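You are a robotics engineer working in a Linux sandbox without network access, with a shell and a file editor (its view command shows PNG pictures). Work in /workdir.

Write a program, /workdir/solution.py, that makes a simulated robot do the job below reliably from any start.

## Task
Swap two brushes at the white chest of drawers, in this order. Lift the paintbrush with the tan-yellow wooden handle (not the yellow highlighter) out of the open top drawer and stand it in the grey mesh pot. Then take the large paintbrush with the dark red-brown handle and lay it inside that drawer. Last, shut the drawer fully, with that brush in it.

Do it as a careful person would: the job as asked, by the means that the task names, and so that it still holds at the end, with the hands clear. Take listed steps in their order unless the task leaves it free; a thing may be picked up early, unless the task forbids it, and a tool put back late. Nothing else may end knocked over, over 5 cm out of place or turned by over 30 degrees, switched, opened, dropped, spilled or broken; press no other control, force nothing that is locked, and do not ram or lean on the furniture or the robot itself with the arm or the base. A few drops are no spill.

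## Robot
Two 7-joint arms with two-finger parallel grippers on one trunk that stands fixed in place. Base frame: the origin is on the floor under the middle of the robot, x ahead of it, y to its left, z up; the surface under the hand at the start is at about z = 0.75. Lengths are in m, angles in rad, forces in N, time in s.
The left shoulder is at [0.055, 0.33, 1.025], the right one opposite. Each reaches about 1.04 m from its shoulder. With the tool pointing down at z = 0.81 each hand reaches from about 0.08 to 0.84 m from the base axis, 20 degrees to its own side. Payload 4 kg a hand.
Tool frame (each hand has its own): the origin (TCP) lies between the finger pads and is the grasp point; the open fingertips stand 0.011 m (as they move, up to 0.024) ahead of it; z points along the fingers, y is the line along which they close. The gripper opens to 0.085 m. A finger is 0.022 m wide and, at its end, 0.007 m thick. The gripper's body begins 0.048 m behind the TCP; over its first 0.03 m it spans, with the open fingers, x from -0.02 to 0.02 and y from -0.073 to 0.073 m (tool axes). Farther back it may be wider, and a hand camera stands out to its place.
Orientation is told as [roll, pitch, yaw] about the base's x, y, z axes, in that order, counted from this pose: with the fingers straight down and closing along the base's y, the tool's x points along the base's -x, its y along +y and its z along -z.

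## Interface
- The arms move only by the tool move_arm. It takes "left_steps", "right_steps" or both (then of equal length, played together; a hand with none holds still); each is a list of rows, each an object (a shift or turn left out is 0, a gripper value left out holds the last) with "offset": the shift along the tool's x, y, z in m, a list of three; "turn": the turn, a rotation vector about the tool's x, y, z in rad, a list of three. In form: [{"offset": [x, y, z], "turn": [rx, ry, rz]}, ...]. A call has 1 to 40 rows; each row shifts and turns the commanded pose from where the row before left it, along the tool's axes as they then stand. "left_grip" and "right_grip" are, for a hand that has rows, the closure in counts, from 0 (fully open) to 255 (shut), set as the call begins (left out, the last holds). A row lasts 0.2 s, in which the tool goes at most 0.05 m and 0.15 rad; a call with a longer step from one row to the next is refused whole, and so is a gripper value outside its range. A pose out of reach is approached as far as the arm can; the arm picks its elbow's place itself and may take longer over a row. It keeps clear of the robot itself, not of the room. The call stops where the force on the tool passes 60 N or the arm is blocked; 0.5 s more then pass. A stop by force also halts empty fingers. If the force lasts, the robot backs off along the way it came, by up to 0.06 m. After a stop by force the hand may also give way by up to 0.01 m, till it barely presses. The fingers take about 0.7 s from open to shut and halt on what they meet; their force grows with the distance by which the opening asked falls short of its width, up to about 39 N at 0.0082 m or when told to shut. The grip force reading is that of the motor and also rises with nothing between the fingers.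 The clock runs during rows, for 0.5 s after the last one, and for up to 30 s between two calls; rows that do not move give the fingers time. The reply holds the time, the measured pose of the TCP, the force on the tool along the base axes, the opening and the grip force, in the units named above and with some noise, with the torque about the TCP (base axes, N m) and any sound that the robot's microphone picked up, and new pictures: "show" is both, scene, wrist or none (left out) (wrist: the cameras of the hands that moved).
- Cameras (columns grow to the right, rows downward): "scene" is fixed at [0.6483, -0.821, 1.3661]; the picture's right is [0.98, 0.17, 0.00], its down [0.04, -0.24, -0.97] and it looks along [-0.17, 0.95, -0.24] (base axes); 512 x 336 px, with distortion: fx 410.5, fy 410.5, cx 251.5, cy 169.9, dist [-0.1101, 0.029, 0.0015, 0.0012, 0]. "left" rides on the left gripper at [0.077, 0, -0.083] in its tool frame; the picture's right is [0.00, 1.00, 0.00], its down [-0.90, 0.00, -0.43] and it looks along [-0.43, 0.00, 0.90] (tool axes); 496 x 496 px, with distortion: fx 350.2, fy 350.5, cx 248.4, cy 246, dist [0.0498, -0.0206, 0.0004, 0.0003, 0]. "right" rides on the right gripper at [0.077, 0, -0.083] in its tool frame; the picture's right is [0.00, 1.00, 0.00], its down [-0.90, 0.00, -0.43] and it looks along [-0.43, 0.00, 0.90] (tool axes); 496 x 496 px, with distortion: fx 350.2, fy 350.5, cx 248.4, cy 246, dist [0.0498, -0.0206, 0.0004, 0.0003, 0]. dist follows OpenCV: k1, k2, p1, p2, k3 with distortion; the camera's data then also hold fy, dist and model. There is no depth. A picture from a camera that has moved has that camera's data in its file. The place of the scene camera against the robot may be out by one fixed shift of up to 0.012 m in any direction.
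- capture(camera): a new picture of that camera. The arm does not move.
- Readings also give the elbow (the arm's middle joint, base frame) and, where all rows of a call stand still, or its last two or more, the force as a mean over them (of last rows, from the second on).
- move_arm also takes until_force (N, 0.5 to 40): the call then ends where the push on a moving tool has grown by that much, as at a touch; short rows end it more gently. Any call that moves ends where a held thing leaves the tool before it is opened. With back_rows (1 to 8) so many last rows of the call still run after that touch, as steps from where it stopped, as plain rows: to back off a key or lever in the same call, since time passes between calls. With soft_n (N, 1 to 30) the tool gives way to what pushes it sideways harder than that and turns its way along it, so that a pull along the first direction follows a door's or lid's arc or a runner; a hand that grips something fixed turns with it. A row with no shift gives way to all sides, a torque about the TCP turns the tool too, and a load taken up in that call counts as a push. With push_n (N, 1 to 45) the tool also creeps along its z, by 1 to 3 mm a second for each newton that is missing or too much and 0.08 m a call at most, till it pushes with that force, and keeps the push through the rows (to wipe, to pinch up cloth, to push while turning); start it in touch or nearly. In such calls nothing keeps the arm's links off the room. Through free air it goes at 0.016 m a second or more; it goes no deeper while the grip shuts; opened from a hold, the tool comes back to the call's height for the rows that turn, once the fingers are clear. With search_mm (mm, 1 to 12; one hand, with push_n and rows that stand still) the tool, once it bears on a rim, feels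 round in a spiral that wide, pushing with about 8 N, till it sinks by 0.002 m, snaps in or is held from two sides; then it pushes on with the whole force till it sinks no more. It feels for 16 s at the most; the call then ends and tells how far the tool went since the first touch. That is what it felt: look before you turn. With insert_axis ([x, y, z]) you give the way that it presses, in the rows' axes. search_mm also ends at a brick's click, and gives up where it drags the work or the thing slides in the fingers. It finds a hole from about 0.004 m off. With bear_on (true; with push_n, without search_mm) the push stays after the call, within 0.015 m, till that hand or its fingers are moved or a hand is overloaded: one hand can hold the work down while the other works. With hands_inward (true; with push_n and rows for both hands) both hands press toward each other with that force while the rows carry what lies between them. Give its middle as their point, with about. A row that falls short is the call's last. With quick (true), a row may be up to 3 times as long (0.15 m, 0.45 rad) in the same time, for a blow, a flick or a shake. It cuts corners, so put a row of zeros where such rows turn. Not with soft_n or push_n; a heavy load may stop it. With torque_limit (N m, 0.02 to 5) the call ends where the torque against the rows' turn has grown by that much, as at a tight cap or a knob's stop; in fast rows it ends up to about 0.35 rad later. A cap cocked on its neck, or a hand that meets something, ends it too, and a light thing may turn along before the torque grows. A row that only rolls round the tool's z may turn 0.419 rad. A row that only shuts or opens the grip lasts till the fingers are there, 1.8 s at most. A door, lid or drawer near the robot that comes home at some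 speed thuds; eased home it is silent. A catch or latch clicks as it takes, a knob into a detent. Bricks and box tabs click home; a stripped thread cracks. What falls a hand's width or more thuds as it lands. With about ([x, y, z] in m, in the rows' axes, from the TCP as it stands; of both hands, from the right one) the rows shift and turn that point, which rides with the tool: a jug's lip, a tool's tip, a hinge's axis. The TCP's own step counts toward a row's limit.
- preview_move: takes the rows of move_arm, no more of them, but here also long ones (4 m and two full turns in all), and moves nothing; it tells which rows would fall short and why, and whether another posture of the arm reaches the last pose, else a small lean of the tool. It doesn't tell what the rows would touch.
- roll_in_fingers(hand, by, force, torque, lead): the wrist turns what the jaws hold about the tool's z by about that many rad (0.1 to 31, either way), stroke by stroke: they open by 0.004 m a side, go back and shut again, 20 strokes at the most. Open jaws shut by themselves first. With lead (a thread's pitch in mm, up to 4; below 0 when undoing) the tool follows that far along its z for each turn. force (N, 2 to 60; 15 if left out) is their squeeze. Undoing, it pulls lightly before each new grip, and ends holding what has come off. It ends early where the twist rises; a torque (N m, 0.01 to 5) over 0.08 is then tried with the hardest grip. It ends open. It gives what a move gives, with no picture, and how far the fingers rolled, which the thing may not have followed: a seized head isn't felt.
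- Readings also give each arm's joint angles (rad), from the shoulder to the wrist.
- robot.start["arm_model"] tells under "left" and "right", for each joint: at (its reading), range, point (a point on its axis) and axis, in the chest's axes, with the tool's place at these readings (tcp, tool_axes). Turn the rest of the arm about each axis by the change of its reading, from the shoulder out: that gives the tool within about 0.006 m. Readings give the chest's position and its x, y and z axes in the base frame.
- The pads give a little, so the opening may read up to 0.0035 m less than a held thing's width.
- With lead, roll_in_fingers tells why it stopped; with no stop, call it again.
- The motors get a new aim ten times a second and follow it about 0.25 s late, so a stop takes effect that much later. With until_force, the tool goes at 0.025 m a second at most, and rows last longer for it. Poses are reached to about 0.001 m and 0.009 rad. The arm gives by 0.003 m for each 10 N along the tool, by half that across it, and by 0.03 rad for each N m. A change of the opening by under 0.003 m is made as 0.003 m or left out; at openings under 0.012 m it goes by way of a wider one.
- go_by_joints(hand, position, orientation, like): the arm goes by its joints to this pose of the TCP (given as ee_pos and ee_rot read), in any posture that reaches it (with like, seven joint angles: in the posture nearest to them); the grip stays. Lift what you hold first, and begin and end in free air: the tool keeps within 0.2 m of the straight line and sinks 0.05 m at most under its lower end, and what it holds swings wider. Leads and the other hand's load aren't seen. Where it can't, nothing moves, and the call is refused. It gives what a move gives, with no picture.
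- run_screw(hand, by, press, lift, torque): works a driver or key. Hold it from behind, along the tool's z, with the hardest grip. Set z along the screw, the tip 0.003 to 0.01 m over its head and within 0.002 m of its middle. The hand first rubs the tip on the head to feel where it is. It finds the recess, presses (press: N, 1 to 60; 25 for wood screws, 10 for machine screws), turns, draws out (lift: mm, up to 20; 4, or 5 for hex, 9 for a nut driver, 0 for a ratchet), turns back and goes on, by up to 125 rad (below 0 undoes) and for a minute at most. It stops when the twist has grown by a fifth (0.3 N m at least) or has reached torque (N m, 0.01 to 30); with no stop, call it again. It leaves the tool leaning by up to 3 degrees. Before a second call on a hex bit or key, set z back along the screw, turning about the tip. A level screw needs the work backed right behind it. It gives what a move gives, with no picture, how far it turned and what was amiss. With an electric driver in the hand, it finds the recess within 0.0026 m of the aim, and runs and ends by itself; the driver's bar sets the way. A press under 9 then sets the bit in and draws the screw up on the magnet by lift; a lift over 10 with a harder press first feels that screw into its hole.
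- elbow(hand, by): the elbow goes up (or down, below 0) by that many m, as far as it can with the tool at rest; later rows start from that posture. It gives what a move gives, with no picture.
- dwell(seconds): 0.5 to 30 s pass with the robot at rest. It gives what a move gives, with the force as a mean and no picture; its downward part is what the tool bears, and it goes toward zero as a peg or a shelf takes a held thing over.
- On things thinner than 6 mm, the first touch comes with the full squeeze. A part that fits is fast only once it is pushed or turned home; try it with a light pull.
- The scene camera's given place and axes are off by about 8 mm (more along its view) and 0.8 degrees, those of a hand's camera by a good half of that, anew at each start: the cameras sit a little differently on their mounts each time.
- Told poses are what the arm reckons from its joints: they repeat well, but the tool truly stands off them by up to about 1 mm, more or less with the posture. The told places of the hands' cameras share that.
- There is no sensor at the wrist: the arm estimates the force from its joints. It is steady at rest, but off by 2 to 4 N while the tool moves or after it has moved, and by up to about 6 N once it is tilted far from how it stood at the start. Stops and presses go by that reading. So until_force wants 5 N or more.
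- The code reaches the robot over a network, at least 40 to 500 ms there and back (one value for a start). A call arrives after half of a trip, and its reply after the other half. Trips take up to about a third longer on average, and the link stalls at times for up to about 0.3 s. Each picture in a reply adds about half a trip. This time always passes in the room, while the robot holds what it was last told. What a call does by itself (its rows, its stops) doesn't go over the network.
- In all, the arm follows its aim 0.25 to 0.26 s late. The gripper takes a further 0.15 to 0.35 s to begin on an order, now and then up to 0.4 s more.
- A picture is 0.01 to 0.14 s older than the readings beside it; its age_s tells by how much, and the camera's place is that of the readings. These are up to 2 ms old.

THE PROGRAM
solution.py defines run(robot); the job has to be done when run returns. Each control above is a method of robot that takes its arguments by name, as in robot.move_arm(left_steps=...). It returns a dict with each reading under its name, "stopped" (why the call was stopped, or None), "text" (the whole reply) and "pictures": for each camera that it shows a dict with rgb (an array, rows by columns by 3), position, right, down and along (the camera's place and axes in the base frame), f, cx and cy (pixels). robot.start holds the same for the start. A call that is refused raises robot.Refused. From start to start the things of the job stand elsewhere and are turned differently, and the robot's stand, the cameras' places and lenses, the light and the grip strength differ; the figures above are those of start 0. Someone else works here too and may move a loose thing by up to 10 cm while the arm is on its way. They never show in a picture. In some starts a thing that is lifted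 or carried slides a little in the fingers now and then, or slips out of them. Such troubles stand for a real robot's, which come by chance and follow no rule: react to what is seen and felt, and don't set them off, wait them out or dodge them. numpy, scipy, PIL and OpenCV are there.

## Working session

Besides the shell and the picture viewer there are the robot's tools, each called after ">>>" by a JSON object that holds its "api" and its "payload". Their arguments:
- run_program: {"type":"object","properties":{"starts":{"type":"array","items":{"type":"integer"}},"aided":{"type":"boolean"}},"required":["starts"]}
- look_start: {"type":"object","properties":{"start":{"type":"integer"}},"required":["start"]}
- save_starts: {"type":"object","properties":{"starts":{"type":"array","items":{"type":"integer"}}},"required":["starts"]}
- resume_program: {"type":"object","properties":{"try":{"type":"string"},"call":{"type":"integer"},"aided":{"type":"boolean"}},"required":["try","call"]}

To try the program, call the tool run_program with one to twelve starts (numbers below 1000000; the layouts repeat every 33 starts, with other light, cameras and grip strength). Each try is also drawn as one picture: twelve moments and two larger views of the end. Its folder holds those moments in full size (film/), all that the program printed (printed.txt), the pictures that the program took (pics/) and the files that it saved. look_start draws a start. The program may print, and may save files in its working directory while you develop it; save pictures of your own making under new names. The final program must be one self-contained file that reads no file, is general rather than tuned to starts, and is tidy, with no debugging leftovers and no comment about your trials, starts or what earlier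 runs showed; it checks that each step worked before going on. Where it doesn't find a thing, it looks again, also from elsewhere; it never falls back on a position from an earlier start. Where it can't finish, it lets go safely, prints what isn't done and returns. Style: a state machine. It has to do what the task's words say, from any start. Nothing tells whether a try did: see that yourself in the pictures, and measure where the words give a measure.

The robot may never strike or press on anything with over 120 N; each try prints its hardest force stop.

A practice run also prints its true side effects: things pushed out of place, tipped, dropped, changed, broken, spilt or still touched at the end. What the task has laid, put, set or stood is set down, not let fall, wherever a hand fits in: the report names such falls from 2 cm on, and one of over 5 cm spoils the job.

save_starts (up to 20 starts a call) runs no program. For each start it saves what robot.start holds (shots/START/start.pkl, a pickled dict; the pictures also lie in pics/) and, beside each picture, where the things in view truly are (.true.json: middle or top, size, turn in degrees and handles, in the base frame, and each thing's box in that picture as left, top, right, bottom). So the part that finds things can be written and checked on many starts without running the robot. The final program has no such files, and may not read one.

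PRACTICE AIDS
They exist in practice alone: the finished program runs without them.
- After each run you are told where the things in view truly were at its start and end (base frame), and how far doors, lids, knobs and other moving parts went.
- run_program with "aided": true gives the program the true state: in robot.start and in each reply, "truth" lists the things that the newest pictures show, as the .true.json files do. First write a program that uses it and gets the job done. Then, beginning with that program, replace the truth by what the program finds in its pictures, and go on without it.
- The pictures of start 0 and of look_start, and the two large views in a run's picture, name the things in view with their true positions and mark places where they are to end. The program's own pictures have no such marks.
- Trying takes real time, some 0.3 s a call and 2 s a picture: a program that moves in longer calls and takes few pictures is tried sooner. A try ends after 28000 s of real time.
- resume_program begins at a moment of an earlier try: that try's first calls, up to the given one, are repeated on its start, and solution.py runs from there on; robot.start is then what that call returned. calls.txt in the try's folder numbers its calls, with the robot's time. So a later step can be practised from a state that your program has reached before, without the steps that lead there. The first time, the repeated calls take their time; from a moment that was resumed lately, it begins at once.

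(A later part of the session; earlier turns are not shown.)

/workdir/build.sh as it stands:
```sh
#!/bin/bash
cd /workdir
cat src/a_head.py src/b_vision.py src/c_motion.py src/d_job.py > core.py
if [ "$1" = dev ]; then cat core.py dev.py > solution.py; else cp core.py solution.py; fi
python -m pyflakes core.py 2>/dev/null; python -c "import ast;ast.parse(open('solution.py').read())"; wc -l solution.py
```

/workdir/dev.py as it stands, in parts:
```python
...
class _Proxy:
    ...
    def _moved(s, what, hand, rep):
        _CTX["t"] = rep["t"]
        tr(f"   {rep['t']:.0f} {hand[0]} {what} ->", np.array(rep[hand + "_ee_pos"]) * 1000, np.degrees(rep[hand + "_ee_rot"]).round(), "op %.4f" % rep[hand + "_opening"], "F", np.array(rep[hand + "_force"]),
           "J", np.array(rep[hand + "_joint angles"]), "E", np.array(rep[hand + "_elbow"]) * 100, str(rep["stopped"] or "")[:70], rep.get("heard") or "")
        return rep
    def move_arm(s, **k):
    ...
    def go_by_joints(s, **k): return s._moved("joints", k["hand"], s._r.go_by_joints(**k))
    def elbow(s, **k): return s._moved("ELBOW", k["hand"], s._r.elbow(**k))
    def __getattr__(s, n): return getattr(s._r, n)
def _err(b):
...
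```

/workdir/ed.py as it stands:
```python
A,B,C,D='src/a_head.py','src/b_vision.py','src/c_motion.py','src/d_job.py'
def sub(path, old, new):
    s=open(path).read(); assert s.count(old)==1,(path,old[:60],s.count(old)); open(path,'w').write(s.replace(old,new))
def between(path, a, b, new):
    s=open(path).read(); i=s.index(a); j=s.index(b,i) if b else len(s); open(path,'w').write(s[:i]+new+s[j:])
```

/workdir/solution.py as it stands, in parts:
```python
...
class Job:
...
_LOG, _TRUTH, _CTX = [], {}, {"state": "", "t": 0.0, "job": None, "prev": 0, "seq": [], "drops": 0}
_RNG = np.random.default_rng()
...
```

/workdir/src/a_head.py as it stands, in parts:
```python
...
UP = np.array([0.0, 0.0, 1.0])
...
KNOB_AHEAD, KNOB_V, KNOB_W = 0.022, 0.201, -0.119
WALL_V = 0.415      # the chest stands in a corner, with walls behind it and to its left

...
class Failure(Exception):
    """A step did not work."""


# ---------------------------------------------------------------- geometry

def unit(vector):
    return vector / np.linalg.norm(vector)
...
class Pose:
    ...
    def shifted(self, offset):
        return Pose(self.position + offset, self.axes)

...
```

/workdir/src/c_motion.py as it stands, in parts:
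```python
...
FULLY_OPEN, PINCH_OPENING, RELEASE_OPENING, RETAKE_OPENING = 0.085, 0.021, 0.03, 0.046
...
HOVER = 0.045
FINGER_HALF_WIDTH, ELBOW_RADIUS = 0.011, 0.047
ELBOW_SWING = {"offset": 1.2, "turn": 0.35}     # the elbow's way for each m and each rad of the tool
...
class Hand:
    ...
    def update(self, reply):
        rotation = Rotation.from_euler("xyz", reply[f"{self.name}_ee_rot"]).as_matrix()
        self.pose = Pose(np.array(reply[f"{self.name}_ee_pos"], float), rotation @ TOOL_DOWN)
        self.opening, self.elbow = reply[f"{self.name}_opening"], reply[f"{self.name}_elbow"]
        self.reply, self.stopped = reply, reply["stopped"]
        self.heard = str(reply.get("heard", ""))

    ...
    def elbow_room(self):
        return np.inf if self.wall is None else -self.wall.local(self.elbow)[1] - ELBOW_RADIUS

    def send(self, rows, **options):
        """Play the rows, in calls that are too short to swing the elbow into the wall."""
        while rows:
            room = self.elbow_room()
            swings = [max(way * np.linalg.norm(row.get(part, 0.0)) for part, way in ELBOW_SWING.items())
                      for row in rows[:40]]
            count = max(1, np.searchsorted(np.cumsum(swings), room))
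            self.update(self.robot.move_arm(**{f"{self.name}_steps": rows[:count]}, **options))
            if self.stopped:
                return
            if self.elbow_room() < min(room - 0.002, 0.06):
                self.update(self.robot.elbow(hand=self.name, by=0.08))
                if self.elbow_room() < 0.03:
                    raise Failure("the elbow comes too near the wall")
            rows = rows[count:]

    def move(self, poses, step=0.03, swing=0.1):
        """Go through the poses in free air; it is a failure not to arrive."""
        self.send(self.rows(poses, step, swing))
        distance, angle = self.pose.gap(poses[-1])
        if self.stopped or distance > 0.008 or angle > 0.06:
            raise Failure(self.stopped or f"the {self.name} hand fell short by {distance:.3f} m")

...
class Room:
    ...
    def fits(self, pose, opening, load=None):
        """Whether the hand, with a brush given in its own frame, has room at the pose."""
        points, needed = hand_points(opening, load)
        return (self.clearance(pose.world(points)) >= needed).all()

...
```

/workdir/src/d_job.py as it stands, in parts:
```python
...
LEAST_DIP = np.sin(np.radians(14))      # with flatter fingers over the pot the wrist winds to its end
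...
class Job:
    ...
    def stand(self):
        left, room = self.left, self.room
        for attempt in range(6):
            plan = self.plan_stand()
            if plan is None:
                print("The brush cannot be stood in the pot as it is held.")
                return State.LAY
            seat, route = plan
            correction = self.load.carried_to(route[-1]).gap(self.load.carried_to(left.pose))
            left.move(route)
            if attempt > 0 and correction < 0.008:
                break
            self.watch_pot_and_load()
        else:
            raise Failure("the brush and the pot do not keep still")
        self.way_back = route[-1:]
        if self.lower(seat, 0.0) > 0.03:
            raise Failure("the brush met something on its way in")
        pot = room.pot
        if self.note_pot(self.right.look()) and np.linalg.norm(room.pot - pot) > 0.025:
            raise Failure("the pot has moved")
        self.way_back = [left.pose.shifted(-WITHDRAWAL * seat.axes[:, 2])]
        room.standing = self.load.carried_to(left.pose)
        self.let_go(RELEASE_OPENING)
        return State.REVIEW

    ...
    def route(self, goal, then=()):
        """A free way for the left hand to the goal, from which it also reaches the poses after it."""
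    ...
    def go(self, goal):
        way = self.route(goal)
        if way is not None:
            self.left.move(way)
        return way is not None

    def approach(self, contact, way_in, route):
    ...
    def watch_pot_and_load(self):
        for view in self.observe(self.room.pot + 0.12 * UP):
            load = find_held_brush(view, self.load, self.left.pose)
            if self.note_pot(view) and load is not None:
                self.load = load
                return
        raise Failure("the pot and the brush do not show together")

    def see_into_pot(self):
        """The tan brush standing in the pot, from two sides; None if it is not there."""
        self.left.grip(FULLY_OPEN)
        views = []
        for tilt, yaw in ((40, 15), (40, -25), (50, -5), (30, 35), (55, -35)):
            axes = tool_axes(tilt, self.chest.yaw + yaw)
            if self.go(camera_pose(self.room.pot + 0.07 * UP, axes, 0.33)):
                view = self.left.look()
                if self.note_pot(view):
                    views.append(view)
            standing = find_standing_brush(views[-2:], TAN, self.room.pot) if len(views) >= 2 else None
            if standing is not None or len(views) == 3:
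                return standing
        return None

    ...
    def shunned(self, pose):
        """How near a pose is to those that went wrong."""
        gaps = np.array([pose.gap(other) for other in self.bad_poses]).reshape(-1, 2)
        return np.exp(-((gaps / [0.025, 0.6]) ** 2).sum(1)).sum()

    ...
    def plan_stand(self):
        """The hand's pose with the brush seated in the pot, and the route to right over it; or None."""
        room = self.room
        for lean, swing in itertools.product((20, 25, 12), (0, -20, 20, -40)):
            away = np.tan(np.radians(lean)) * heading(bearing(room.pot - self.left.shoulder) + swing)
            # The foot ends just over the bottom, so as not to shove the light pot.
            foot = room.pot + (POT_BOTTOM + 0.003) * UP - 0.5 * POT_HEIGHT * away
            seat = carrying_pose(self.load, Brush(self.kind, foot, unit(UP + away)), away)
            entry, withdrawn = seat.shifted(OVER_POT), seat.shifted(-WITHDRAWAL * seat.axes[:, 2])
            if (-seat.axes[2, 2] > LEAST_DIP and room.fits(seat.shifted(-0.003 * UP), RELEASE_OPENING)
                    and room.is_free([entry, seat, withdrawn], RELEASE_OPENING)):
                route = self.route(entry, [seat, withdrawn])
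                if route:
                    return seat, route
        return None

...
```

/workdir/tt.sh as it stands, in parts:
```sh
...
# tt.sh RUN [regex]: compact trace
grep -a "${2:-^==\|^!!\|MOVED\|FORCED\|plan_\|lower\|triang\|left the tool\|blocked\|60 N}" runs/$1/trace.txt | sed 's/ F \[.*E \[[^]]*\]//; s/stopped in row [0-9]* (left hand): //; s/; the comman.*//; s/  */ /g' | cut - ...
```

```bash
cd /workdir && cat > e32.py <<'E'
from ed import *
sub(A,"WALL_V = 0.415      #","WALL_V = 0.44       #")
sub(A,'''    """A step did not work."""
''','''    """A step did not work."""


class Cramped(Failure):
    """A move was given up because it would take the elbow to the wall."""
''')
sub(C,"FINGER_HALF_WIDTH, ELBOW_RADIUS = 0.011, 0.047","FINGER_HALF_WIDTH, ELBOW_RADIUS = 0.011, 0.07")
between(C,"    def send(self, rows","    def move(self, poses",'''    def play(self, rows, **options):
        self.update(self.robot.move_arm(**{f"{self.name}_steps": rows}, **options))

    def send(self, rows, **options):
        """Play the rows, in calls that are too short to swing the elbow into the wall."""
        while rows:
            start, room = self.pose, self.elbow_room()
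            swings = [max(way * np.linalg.norm(row.get(part, 0.0)) for part, way in ELBOW_SWING.items())
                      for row in rows[:40]]
            count = max(1, np.searchsorted(np.cumsum(swings), room - 0.015))
            self.play(rows[:count], **options)
            if self.stopped:
                return
            if self.elbow_room() < min(room - 0.003, 0.035):
                self.play(self.rows([start], 0.03, 0.1))
                raise Cramped("the elbow comes too near the wall")
            rows = rows[count:]

''')
sub(D,'''        way = self.route(goal)
        if way is not None:
            self.left.move(way)
        return way is not None
''','''        """Take the left hand to the goal; False if there is no room for that."""
        way = self.route(goal)
        if way is not None:
            with suppress(Cramped):
                self.left.move(way)
                return True
        return False
''')
sub(D,'''            left.move(route)
            if attempt > 0 and correction < 0.008:
                break
            self.watch_pot_and_load()
''','''            self.bad_poses.append(seat)
            left.move(route)
            if attempt > 0 and correction < 0.008:
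                break
            self.watch_pot_and_load()
            self.bad_poses.pop()
''')
sub(D,'''            if (-seat.axes[2, 2] > LEAST_DIP and room.fits(seat.shifted(-0.003 * UP), RELEASE_OPENING)
''','''            if (-seat.axes[2, 2] > LEAST_DIP and self.shunned(seat) < 0.7
                    and room.fits(seat.shifted(-0.003 * UP), RELEASE_OPENING)
''')
sub(D,"((40, 15), (40, -25), (50, -5), (30, 35), (55, -35))","((40, 15), (40, -20), (50, -5), (30, 35), (25, -10))")
sub('dev.py','''    def elbow(s, **k): return s._moved("ELBOW", k["hand"], s._r.elbow(**k))
''','')
E
python e32.py && ./build.sh dev && awk 'length>105{print FILENAME": "FNR}' src/*.py; grep -n "bad_poses" src/d_job.py
```

```text
1800 solution.py
54:        self.bad_poses = []         # where a grasp or a setting down went wrong
123:            self.bad_poses = []
135:        return State.ROLL if len(self.bad_poses) % 3 == roll_on_try else State.PICK
201:            self.bad_poses.append(seat)
206:            self.bad_poses.pop()
224:        self.bad_poses.append(grasp)
237:        self.bad_poses.append(contact)
342:        self.bad_poses.append(planned)
409:        self.bad_poses.pop()
535:        gaps = np.array([pose.gap(other) for other in self.bad_poses]).reshape(-1, 2)
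588:        self.bad_poses.append(options[0][2])
```

```bash
cd /workdir && ./build.sh dev && cat >> solution.py <<'E'
_pp = Job.plan_pinch; _P = Pinch; _todo = [int(_RNG.choice([6, 10, 24, 24]))]
def _forced(self):
    global Pinch, LEAST_DIP
    if not _todo: return _pp(self)
    lean = _todo.pop(); _CTX["seq"].append(f"<lean {lean}>")
    if lean > 20: LEAST_DIP = 0.0
    Pinch = lambda h, s, l, b: _P(h, s, lean, b)
    try: return _pp(self)
    finally: Pinch = _P
Job.plan_pinch = _forced
E
grep -a "" runs/0*/trace.txt | awk -F: '/== retake/{r=1} r&&/== stand/{s=1;r=0} s&&/ l [0-9]+r ->/{print $1,$2; s=0}' | cut -c1-160 | sed 's/op.*J/J/'
```

```text
1800 solution.py
runs/014_start48/trace.txt    159 l 14r -> [ 784.7  142.4 1218.5] [  0. -49. -14.] J [ 0.5  0.5  0.6  1.   2.7 -0.9  0.2] E [ 24.8 
runs/014_start48/trace.txt    198 l 3r -> [ 780.9  142.4 1214.4] [  1. -75. -15.] J [ 0.7  0.4  0.7  1.6  1.  -0.3  1.9] E [ 19.7  
runs/016_start66/trace.txt    146 l 14r -> [ 788.6  247.7 1216.2] [ -1. -53.  -6.] J [ 0.4  0.4  0.5  1.2 -0.5  0.7 -2.8] E [ 22.9 
runs/016_start67/trace.txt    121 l 13r -> [ 779.5   96.1 1214.2] [ -0. -70. -18.] J [ 0.1  0.4 -0.3  1.4  1.   0.1  2.2] E [ 23.  
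runs/017_start34/trace.txt    71 l 13r -> [ 785.4   90.2 1217.3] [  1. -69. -19.] J [ 0.   0.5 -0.5  1.4  1.1  0.2  2.2] E [ 24.7  
runs/017_start35/trace.txt    115 l 18r -> [ 485.1   40.6 1019.6] [  0. -16.  90.] J [ 0.5  0.7 -0.4  1.   0.4  1.7  0.7] E [ 29.1 
runs/018_start102/trace.txt    114 l 15r -> [ 793.1  142.5 1216.9] [  0. -40. -15.] J [ 0.   0.7 -0.9  0.6  0.7  1.3  2.9] E [ 34.3
runs/018_start102/trace.txt    141 l 14r -> [ 790.8  144.8 1216.7] [  0. -51. -15.] J [ 0.5  0.5  0.6  1.   2.6 -0.8  0.3] E [ 24.7
runs/018_start107/trace.txt    185 l 14r -> [ 492.8   39.3 1019.1] [  0. -40. -60.] J [-0.6  0.8 -1.6  1.9  1.   0.6  2.8] E [ 29.5
runs/024_start118/trace.txt    124 l 14r -> [ 785.   197.8 1217.4] [  0. -50. -11.] J [ 0.4  0.5  0.5  1.1  2.8 -0.8  0.2] E [ 23.9
runs/024_start118/trace.txt    167 l 14r -> [ 782.5  195.9 1217.1] [  1. -56. -12.] J [ 0.8  0.6  1.1  1.3  2.1 -0.8  0.7] E [ 22.5
runs/025_start137/trace.txt    141 l 3r -> [ 787.5  144.7 1215.7] [ -1. -75. -14.] J [ 0.5  0.4  0.4  1.6  0.8 -0.2  2.2] E [ 20.7  25
```

>>> {"api": "run_program", "payload": {"starts": [136,100,111,113,133,139], "aided": true}}

```text
start 136: the program ran to its end; ended at 317 s after 203 calls; force stops 0; side effects: none; picture: runs/027_start136/film.png
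truly, at the start (base frame, m): mop paintbrush middle [0.51, 0.184, 0.775], turned -2.0 degrees; brush pot middle [0.765, 0.1, 0.999], turned -90.0 degrees; large round paintbrush middle [0.675, -0.001, 0.955], turned -90.0 degrees; top supply chest drawer inside top [0.539, 0.2, 0.769], turned -90.0 degrees; top supply chest drawer middle [0.478, 0.2, 0.81], slid to 0.3 (shut 0.0, open 0.343)
truly, at the end (base frame, m): mop paintbrush middle [0.787, 0.096, 1.037], turned -22.0 degrees; brush pot middle [0.765, 0.1, 0.999], turned -90.0 degrees; top supply chest drawer middle [0.778, 0.2, 0.81], slid to -0.0 (shut 0.0, open 0.343); spare rose paint pan middle [0.71, 0.22, 0.955], turned -72.0 degrees; spare sap green paint pan middle [0.71, 0.26, 0.955], turned -82.0 degrees; spare lemon yellow paint pan middle [0.71, 0.3, 0.955], turned -92.0 degrees
truly, parts that move: top supply chest drawer slides from 0 (shut) to 343 (open) mm: 300 at the start, -0 to 300 on the way, -0 at the end
The red-brown brush has slipped out of the fingers.
The red-brown brush has slipped out of the fingers.
The job is done.
surv find pick <lean 6> insp stan revi find pick reco find pick reco find pick insp lay find revi shut | t=316 previews 40 pics 35

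start 100: the program ran to its end; ended at 241 s after 142 calls; force stops 0; side effects: none; picture: runs/027_start100/film.png
truly, at the start (base frame, m): mop paintbrush middle [0.51, 0.184, 0.775], turned -2.0 degrees; brush pot middle [0.765, 0.1, 0.999], turned -90.0 degrees; large round paintbrush middle [0.675, -0.002, 0.955], turned -90.0 degrees; top supply chest drawer inside top [0.539, 0.2, 0.769], turned -90.0 degrees; top supply chest drawer middle [0.478, 0.2, 0.81], slid to 0.3 (shut 0.0, open 0.343)
truly, at the end (base frame, m): mop paintbrush middle [0.786, 0.088, 1.038], turned -17.0 degrees; brush pot middle [0.766, 0.099, 0.999], turned -90.0 degrees; top supply chest drawer middle [0.778, 0.2, 0.81], slid to -0.0 (shut 0.0, open 0.343); spare rose paint pan middle [0.71, 0.22, 0.955], turned -72.0 degrees; spare sap green paint pan middle [0.71, 0.26, 0.955], turned -82.0 degrees; spare lemon yellow paint pan middle [0.71, 0.3, 0.955], turned -92.0 degrees
truly, parts that move: top supply chest drawer slides from 0 (shut) to 343 (open) mm: 300 at the start, -0 to 300 on the way, -0 at the end
The job is done.
surv find pick <lean 6> insp stan revi find pick insp lay find revi shut | t=241 previews 29 pics 24

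start 111: the program ran to its end; ended at 241 s after 161 calls; force stops 0; side effects: none; picture: runs/027_start111/film.png
truly, at the start (base frame, m): mop paintbrush middle [0.51, 0.184, 0.775], turned -2.0 degrees; brush pot middle [0.765, 0.1, 0.999], turned -90.0 degrees; large round paintbrush middle [0.675, -0.002, 0.955], turned -90.0 degrees; top supply chest drawer inside top [0.539, 0.2, 0.769], turned -90.0 degrees; top supply chest drawer middle [0.478, 0.2, 0.81], slid to 0.3 (shut 0.0, open 0.343)
truly, at the end (base frame, m): mop paintbrush middle [0.786, 0.093, 1.037], turned -20.0 degrees; brush pot middle [0.765, 0.1, 0.999], turned -90.0 degrees; top supply chest drawer middle [0.778, 0.2, 0.81], slid to -0.0 (shut 0.0, open 0.343); spare rose paint pan middle [0.71, 0.22, 0.955], turned -72.0 degrees; spare sap green paint pan middle [0.71, 0.26, 0.955], turned -82.0 degrees; spare lemon yellow paint pan middle [0.71, 0.3, 0.955], turned -92.0 degrees; spare cerulean paint pan middle [0.71, 0.34, 0.955], turned -102.0 degrees
truly, parts that move: top supply chest drawer slides from 0 (shut) to 343 (open) mm: 300 at the start, -0 to 300 on the way, -0 at the end
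The job is done.
surv find pick <lean 24> reco find pick insp stan revi find pick insp lay find revi shut | t=241 previews 34 pics 28

start 113: the program ran to its end; ended at 355 s after 236 calls; force stops 0; side effects: none; picture: runs/027_start113/film.png
truly, at the start (base frame, m): mop paintbrush middle [0.51, 0.184, 0.775], turned -2.0 degrees; brush pot middle [0.765, 0.1, 0.999], turned -90.0 degrees; large round paintbrush middle [0.675, -0.001, 0.955], turned -90.0 degrees; top supply chest drawer inside top [0.539, 0.2, 0.769], turned -90.0 degrees; top supply chest drawer middle [0.478, 0.2, 0.81], slid to 0.3 (shut 0.0, open 0.343)
truly, at the end (base frame, m): mop paintbrush middle [0.785, 0.087, 1.038], turned -22.0 degrees; brush pot middle [0.766, 0.1, 0.999], turned -90.0 degrees; top supply chest drawer middle [0.778, 0.2, 0.81], slid to -0.0 (shut 0.0, open 0.343); spare rose paint pan middle [0.71, 0.22, 0.955], turned -72.0 degrees; spare sap green paint pan middle [0.71, 0.26, 0.955], turned -82.0 degrees; spare lemon yellow paint pan middle [0.71, 0.3, 0.955], turned -92.0 degrees; spare cerulean paint pan middle [0.71, 0.34, 0.955], turned -102.0 degrees
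truly, parts that move: top supply chest drawer slides from 0 (shut) to 343 (open) mm: 300 at the start, -0 to 300 on the way, -0 at the end
The tan brush has slipped out of the fingers.
The tan brush has slipped out of the fingers.
The job is done.
surv find pick <lean 24> reco find roll find pick reco find pick insp stan revi find pick reco find pick insp lay find revi shut | t=355 previews 47 pics 43

start 133: the program ran to its end; ended at 368 s after 241 calls; force stops 0; side effects: none; picture: runs/027_start133/film.png
truly, at the start (base frame, m): mop paintbrush middle [0.51, 0.184, 0.775], turned -2.0 degrees; brush pot middle [0.765, 0.1, 0.999], turned -90.0 degrees; large round paintbrush middle [0.675, -0.002, 0.955], turned -90.0 degrees; top supply chest drawer inside top [0.539, 0.2, 0.769], turned -90.0 degrees; top supply chest drawer middle [0.478, 0.2, 0.81], slid to 0.3 (shut 0.0, open 0.343)
truly, at the end (base frame, m): mop paintbrush middle [0.786, 0.091, 1.037], turned -22.0 degrees; brush pot middle [0.766, 0.1, 0.999], turned -90.0 degrees; top supply chest drawer middle [0.778, 0.2, 0.81], slid to -0.0 (shut 0.0, open 0.343); spare rose paint pan middle [0.71, 0.22, 0.955], turned -72.0 degrees; spare sap green paint pan middle [0.71, 0.26, 0.955], turned -82.0 degrees; spare lemon yellow paint pan middle [0.71, 0.3, 0.955], turned -92.0 degrees
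truly, parts that move: top supply chest drawer slides from 0 (shut) to 343 (open) mm: 300 at the start, -0 to 300 on the way, -0 at the end
The tan brush has slipped out of the fingers.
The tan brush has slipped out of the fingers.
The job is done.
surv find pick <lean 24> reco find roll find pick reco find roll find pick insp stan revi find pick insp lay find revi shut | t=368 previews 45 pics 42

start 139: the program ran to its end; ended at 300 s after 221 calls; force stops 0; side effects: none; picture: runs/027_start139/film.png
truly, at the start (base frame, m): mop paintbrush middle [0.46, 0.234, 0.775], turned -2.0 degrees; brush pot middle [0.715, 0.15, 0.999], turned -90.0 degrees; large round paintbrush middle [0.625, 0.048, 0.955], turned -90.0 degrees; top supply chest drawer inside top [0.489, 0.25, 0.769], turned -90.0 degrees; top supply chest drawer middle [0.428, 0.25, 0.81], slid to 0.3 (shut 0.0, open 0.343)
truly, at the end (base frame, m): mop paintbrush middle [0.737, 0.142, 1.038], turned -16.0 degrees; brush pot middle [0.716, 0.149, 0.999], turned -90.0 degrees; top supply chest drawer middle [0.728, 0.25, 0.81], slid to -0.0 (shut 0.0, open 0.343); spare rose paint pan middle [0.66, 0.27, 0.955], turned -72.0 degrees; spare sap green paint pan middle [0.66, 0.31, 0.955], turned -82.0 degrees; spare lemon yellow paint pan middle [0.66, 0.35, 0.955], turned -92.0 degrees
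truly, parts that move: top supply chest drawer slides from 0 (shut) to 343 (open) mm: 300 at the start, -0 to 300 on the way, -0 at the end
The tan brush has slipped out of the fingers.
The job is done.
surv find pick <lean 24> insp stan reco revi reta stan revi find pick reco find pick insp lay find revi shut | t=300 previews 74 pics 30
```

```bash
cd /workdir && for s in 111 113 133 139; do echo "## $s"; grep -a -m1 -A15 "plan_pinch" runs/027_start$s/trace.txt | grep -av "pic \|preview" | sed 's/ F \[[^]]*\]//; s/J \[.*E \[[^]]*\]//; s/  */ /g; s/stopped in row//' | cut -c1-140; done; grep -a "^!!" runs/027_start139/trace.txt | cut -c1-140
```

```text
## 111
 plan_pinch 142 side 1 lean 24 bank 0 route 1 cpu 0.2
 47 l 5r -> [ 542.6 184.3 1020.4] [ -0. -24. -2.] op 0.0208 
 54 l 32r until_force=14.0 -> [542.6 183. 864.9] [ -0. -24. -2.] op 0.0208 
 56 l 6r until_force=14.0 -> [542.8 182.8 840.2] [ 0. -24. -2.] op 0.0208 
 MOVED mop paintbrush [0.51, 0.184, 0.775] -> [0.574, 0.173, 0.775] -3.0 1
 find_brush_near mid [576.5 173.5 774.7] dir -2.7/0.0 ERR [ 2.5 0.5 -0.3] true -3.0/1
!! Could not pick the brush up: it is not where it was.
== recover tan brush t=56
 60 l 14r -> [ 542.5 183.8 1020.7] [ 0. -24. -2.] op 0.0208 
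== find tan brush t=60
 61 l 1r left_grip=0 -> [ 542.2 183.5 1021.2] [ 0. -24. -2.] op 0.0848 
 63 l 5r -> [ 503.1 155.1 1147.4] [-0. 3. 0.] op 0.0848 
 64 l 1r -> [ 495. 150.3 1172.2] [-0. 8. 1.] op 0.0848 
 find_pot None
## 113
 plan_pinch 142 side 1 lean 24 bank 0 route 1 cpu 0.2
 49 l 5r -> [ 540.8 182.7 1019.6] [ 0. -24. -2.] op 0.0209 
 57 l 33r until_force=14.0 -> [542.3 181.3 860.2] [ -0. -24. -2.] op 0.0209 
 58 l 5r until_force=14.0 -> [542.2 181.3 840. ] [ -0. -24. -2.] op 0.0209 
 find_brush_near mid [512.1 183.4 774.3] dir -1.9/-0.0 ERR [ 2.1 -0.6 -0.7] true -2.0/1
 60 l 1r -> [546.5 182.2 840.8] [ 0. -24. -2.] op 0.0209 
 62 l 9r until_force=7.0 -> [547.1 182.5 806.2] [ -0. -24. -1.] op 0.0209 
 65 l 11r until_force=7.0 -> [546.2 182.3 795.7] [ 0. -24. -2.] op 0.0209  11 (left hand): the force on the tool changed by as muc 
 lower short 0.2 cpu 0.0
 find_brush_near mid [517.9 183.1 774.3] dir -2.0/0.0 ERR [ 7.9 -0.9 -0.7] true -2.0/1
 67 l 1r left_grip=255 -> [546.3 182.2 795.8] [ 0. -24. -2.] op 0.0107 
 69 l 18r -> [529.5 182.2 840.2] [ 0. -24. -2.] op 0.0000  6 (left hand): the held thing left the tool; the comman 
!! Could not pick the brush up:  6 (left hand): the held thing left the tool; the commanded pose is now the measured one.
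== recover tan brush t=69
## 133
 plan_pinch 142 side 1 lean 24 bank 0 route 1 cpu 0.2
 51 l 5r -> [ 539.9 181.4 1020.5] [ 0. -24. -2.] op 0.0218 
 58 l 33r until_force=14.0 -> [539.9 182.3 858.7] [ -0. -24. -2.] op 0.0218 
 60 l 5r until_force=14.0 -> [539.9 181.9 839. ] [ -0. -24. -2.] op 0.0218 
 find_brush_near mid [512.4 183.5 774.3] dir -2.1/-0.0 ERR [ 2.4 -0.5 -0.7] true -2.0/1
 61 l 1r -> [546.5 182.4 840.5] [ -0. -24. -2.] op 0.0218 
 64 l 9r until_force=7.0 -> [546. 182.5 807.8] [ 0. -24. -2.] op 0.0218 
 67 l 12r until_force=7.0 -> [546.5 182.7 795.7] [ 0. -24. -2.] op 0.0218  12 (left hand): the force on the tool changed by as muc 
 lower short 0.2 cpu 0.0
 find_brush_near mid [517.4 183.5 774.3] dir -2.2/-0.0 ERR [ 7.4 -0.5 -0.7] true -2.0/1
 68 l 1r left_grip=255 -> [546.5 182.6 795.9] [ 0. -24. -2.] op 0.0109 
 71 l 18r -> [522.8 182.9 901.1] [ 0. -24. -2.] op 0.0000  11 (left hand): the held thing left the tool; the comma 
!! Could not pick the brush up:  11 (left hand): the held thing left the tool; the commanded pose is now the measured one.
== recover tan brush t=71
## 139
 plan_pinch 142 side 1 lean 24 bank 0 route 1 cpu 0.2
 60 l 5r -> [ 491.2 231.9 1019.7] [ 0. -24. -2.] op 0.0211 
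 68 l 38r until_force=14.0 -> [493.8 233.3 839.4] [ 0. -24. -2.] op 0.0211 
 find_brush_near mid [462.4 232.7 774.2] dir -1.7/0.0 ERR [ 2.4 -1.3 -0.8] true -2.0/1
 69 l 1r -> [496.4 232.1 840.2] [ -0. -24. -1.] op 0.0211 
 71 l 9r until_force=7.0 -> [496.5 231.2 807.8] [ 0. -24. -2.] op 0.0211 
 74 l 12r until_force=7.0 -> [496.3 232.2 795.8] [ 0. -24. -2.] op 0.0211  12 (left hand): the force on the tool changed by as muc 
 lower short 0.4 cpu 0.0
 find_brush_near mid [467.2 232.7 774.2] dir -1.6/-0.0 ERR [ 7.2 -1.3 -0.8] true -2.0/1
 76 l 1r left_grip=255 -> [496.4 232.2 795.9] [ 0. -24. -2.] op 0.0109 
 80 l 17r -> [ 476.1 231.8 1004.6] [ 0. -24. -2.] op 0.0109 
 81 l 1r -> [ 475.9 232. 1019.3] [ 0. -24. -2.] op 0.0109 
== inspect tan brush t=81
 82 l 5r -> [ 480.7 225.2 1029.6] [ 0. 0. -10.] op 0.0109 
!! Could not stand the brush in the pot: the fingers are empty.
!! The tan brush has slipped out of the fingers.
!! Could not pick the brush up: the left hand fell short by 0.127 m.
!! The job is done.
```

```bash
cd /workdir && grep -a -B14 -A8 "fell short" runs/027_start139/trace.txt | grep -av "pic " | sed 's/ op 0.0... F \[[^]]*\]//; s/  */ /g; s/stopped in row//' | cut -c1-150; echo; grep -a -A22 "== stand" runs/027_start139/trace.txt | grep -a " l \|==" | sed 's/ op 0.0... F \[[^]]*\]//; s/  */ /g; s/stopped in row//' | cut -c1-130
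```

```text
 find_brush_near mid [625.6 46.2 955.2] dir -89.1/0.0 ERR [ 0.6 -1.8 0.2] true -90.0/1
 find_brush_near mid [624.3 46.9 955.2] dir -88.7/0.0 ERR [-0.7 -1.1 0.2] true -90.0/1
 find_brush_near mid [627.7 46.3 953. ] dir -89.9/0.8 ERR [ 2.7 -1.7 -2. ] true -90.0/1
 find_brush_near mid [627.9 46.8 953. ] dir -89.7/0.8 ERR [ 2.9 -1.2 -2. ] true -90.0/1
 triangulate mid [627.2 46.5 953.4] dir -90.1/1.1 ERR [ 2.2 -1.5 -1.6] true -90.0/1
== pick red-brown brush t=165
 167 l 1r left_grip=192 -> [ 417.8 49.4 1149.5] [ -0. -35. 0.] J [ 2.8 -0.3 1.5 1.7 0.9 1.3 1.7] E [ 16.5 35.6 143.2] 
 preview left hand would fall short: row 1, 2, 3, 4, 5 (row 1: joint 1 at its end (1 is at the shoulder); short by 0.072 m and 0.489 rad; another pos
 plan_pinch 125 side -1 lean 0 bank 0 route 3 cpu 0.2
 170 l 7r -> [ 400.3 98.7 1109.9] [ -6. -27. 24.] J [ 2.7 -0.2 1.5 1.8 0.7 1.3 1.5] E [ 14. 35.8 143.7] 
 172 l 7r -> [ 399.5 98. 1109.8] [ -7. -12. 60.] J [ 3. -0.3 1.9 1.5 0.6 1.5 1. ] E [ 19.1 34.1 142.5] 
 174 l 7r -> [ 425.1 90.8 1099.4] [ 0. -0. 90.] J [ 3. -0.5 2. 1.4 0.4 1.6 0.7] E [ 24.1 34.3 140.5] 
 175 l 7r -> [ 511. 68.1 1065.4] [-0. 0. 90.] J [ 3.1 -0.9 1.7 1.1 0.9 1.8 0.5] E [ 37.5 34.3 130.4] 
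 176 l 1r -> [ 513.6 67.7 1064.8] [-0. 0. 90.] J [ 3.1 -0.9 1.7 1.1 0.9 1.8 0.5] E [ 37.6 34.2 130.3] 
!! Could not pick the brush up: the left hand fell short by 0.127 m.
== recover red-brown brush t=176
== find red-brown brush t=176
 178 l 1r left_grip=0 -> [ 513.3 68.1 1065.2] [-0. 1. 90.] J [ 3.1 -0.9 1.7 1.1 0.9 1.8 0.5] E [ 37.6 34.4 130.3] 
 180 l 7r -> [ 482.5 125. 1112.3] [ 2. 4. 51.] J [ 2.9 -0.8 1.5 1.2 0.8 1.9 1.2] E [ 35.3 39.4 132.1] 
 182 l 6r -> [ 456.9 173.6 1153.1] [ 1. 7. 17.] J [ 2.8 -0.7 1.6 1.1 0.6 2. 1.9] E [ 31.2 41.2 135.2] 
 183 l 3r -> [ 443.5 198.1 1173. ] [ 0. 8. -0.] J [ 2.7 -0.6 1.6 1.1 0.6 2. 2.3] E [ 29.1 41.6 136.6] 
 find_pot None

== stand tan brush t=85
 87 l 6r -> [ 576.5 193. 1107.7] [ -1. -33. -12.] J [-0.5 0.2 -0.9 1.6 0.4 0.8 2.8] E [ 14.3 37.9 143.5] 
 90 l 6r -> [ 673.4 161.7 1184.7] [ -2. -66. -13.] J [ 0.3 0.2 0.1 1.8 1.1 -0. 2.1] E [ 12.5 31.4 144. ] 
 92 l 3r -> [ 722.1 146.4 1223. ] [ -1. -82. -15.] J [ 1. 0.4 1. 1.9 0.6 -0.5 2.4] E [ 15.2 20. 141.4] 
 95 l 1r -> [ 725.4 146.7 1220.5] [ -1. -83. -14.] J [ 1. 0.4 1. 1.9 0.5 -0.5 2.4] E [ 15.6 19.3 141.1] 
 101 l 28r until_force=7.0 -> [ 724.2 146.5 1112.4] [ -1. -82. -15.] J [ 0.9 0.6 1. 2. 0.3 -0.9 2.4] E [ 21.4 13. 136.2]  27 (left
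== recover tan brush t=101
 103 l 8r -> [ 724.8 146.8 1219.8] [ -1. -82. -15.] J [ 1. 0.4 1. 1.9 0.5 -0.5 2.4] E [ 15.5 19.6 141.2] 
== review tan brush t=106
 108 l 1r left_grip=0 -> [ 724.7 147.6 1220.2] [ -1. -82. -15.] J [ 1. 0.4 1. 1.9 0.5 -0.5 2.4] E [ 15.5 19.6 141.2] 
 110 l 10r -> [ 563.2 108.1 1194.5] [ -0. -40. 15.] J [1.4 0.3 1.1 1.4 0.2 1.1 2.3] E [ 8.7 19. 142.1] 
== stand tan brush t=128
 130 l 3r -> [ 735.2 141.5 1213.8] [ 1. -75. -17.] J [ 2.5 -0.7 1.6 1.8 2.1 0.7 1.6] E [ 29. 48.9 134. ] 
 134 l 1r -> [ 740.3 140.6 1214.3] [ -1. -74. -15.] J [ 2.5 -0.7 1.6 1.7 2.1 0.7 1.7] E [ 29. 48.8 134. ] 
 139 l 24r until_force=7.0 -> [ 740.1 141.2 1118.3] [ 0. -74. -15.] J [ 2.6 -0.9 1.7 1.9 2.4 0.9 1.4] E [ 34.1 50.3 128.6] 
 140 l 4r until_force=7.0 -> [ 740. 141.3 1102.6] [ -0. -74. -15.] J [ 2.6 -0.9 1.7 1.9 2.4 0.9 1.4] E [ 35. 50.5 127.5] 
 143 l 8r until_force=7.0 -> [ 740.2 141. 1091.7] [ 1. -74. -17.] J [ 2.6 -1. 1.7 1.9 2.5 0.9 1.4] E [ 35.5 50.4 127. ] 
 144 l 1r -> [ 740.3 141.1 1091.6] [ 1. -74. -17.] J [ 2.6 -1. 1.7 1.9 2.5 0.9 1.4] E [ 35.5 50.4 126.9] 
 145 l 1r left_grip=165 -> [ 740.3 141.1 1091.7] [ 1. -74. -17.] J [ 2.6 -1. 1.7 1.9 2.5 0.9 1.4] E [ 35.5 50.4 127. ] 
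 146 l 6r -> [ 666. 161.6 1113.7] [ 1. -74. -17.] J [ 2.4 -0.8 1.6 2.1 2.4 1. 1.3] E [ 30.2 52.5 130.9] 
== review tan brush t=146
 150 l 1r left_grip=0 -> [ 666.3 161.4 1113.5] [ 1. -74. -17.] J [ 2.4 -0.8 1.6 2.1 2.4 1. 1.3] E [ 30.2 52.5 130.9] 
 151 l 2r -> [ 640.4 148. 1133.9] [ -4. -65. -5.] J [ 2.5 -0.6 1.6 2. 2. 1. 1.4] E [ 26.4 47.1 136.5] 
```

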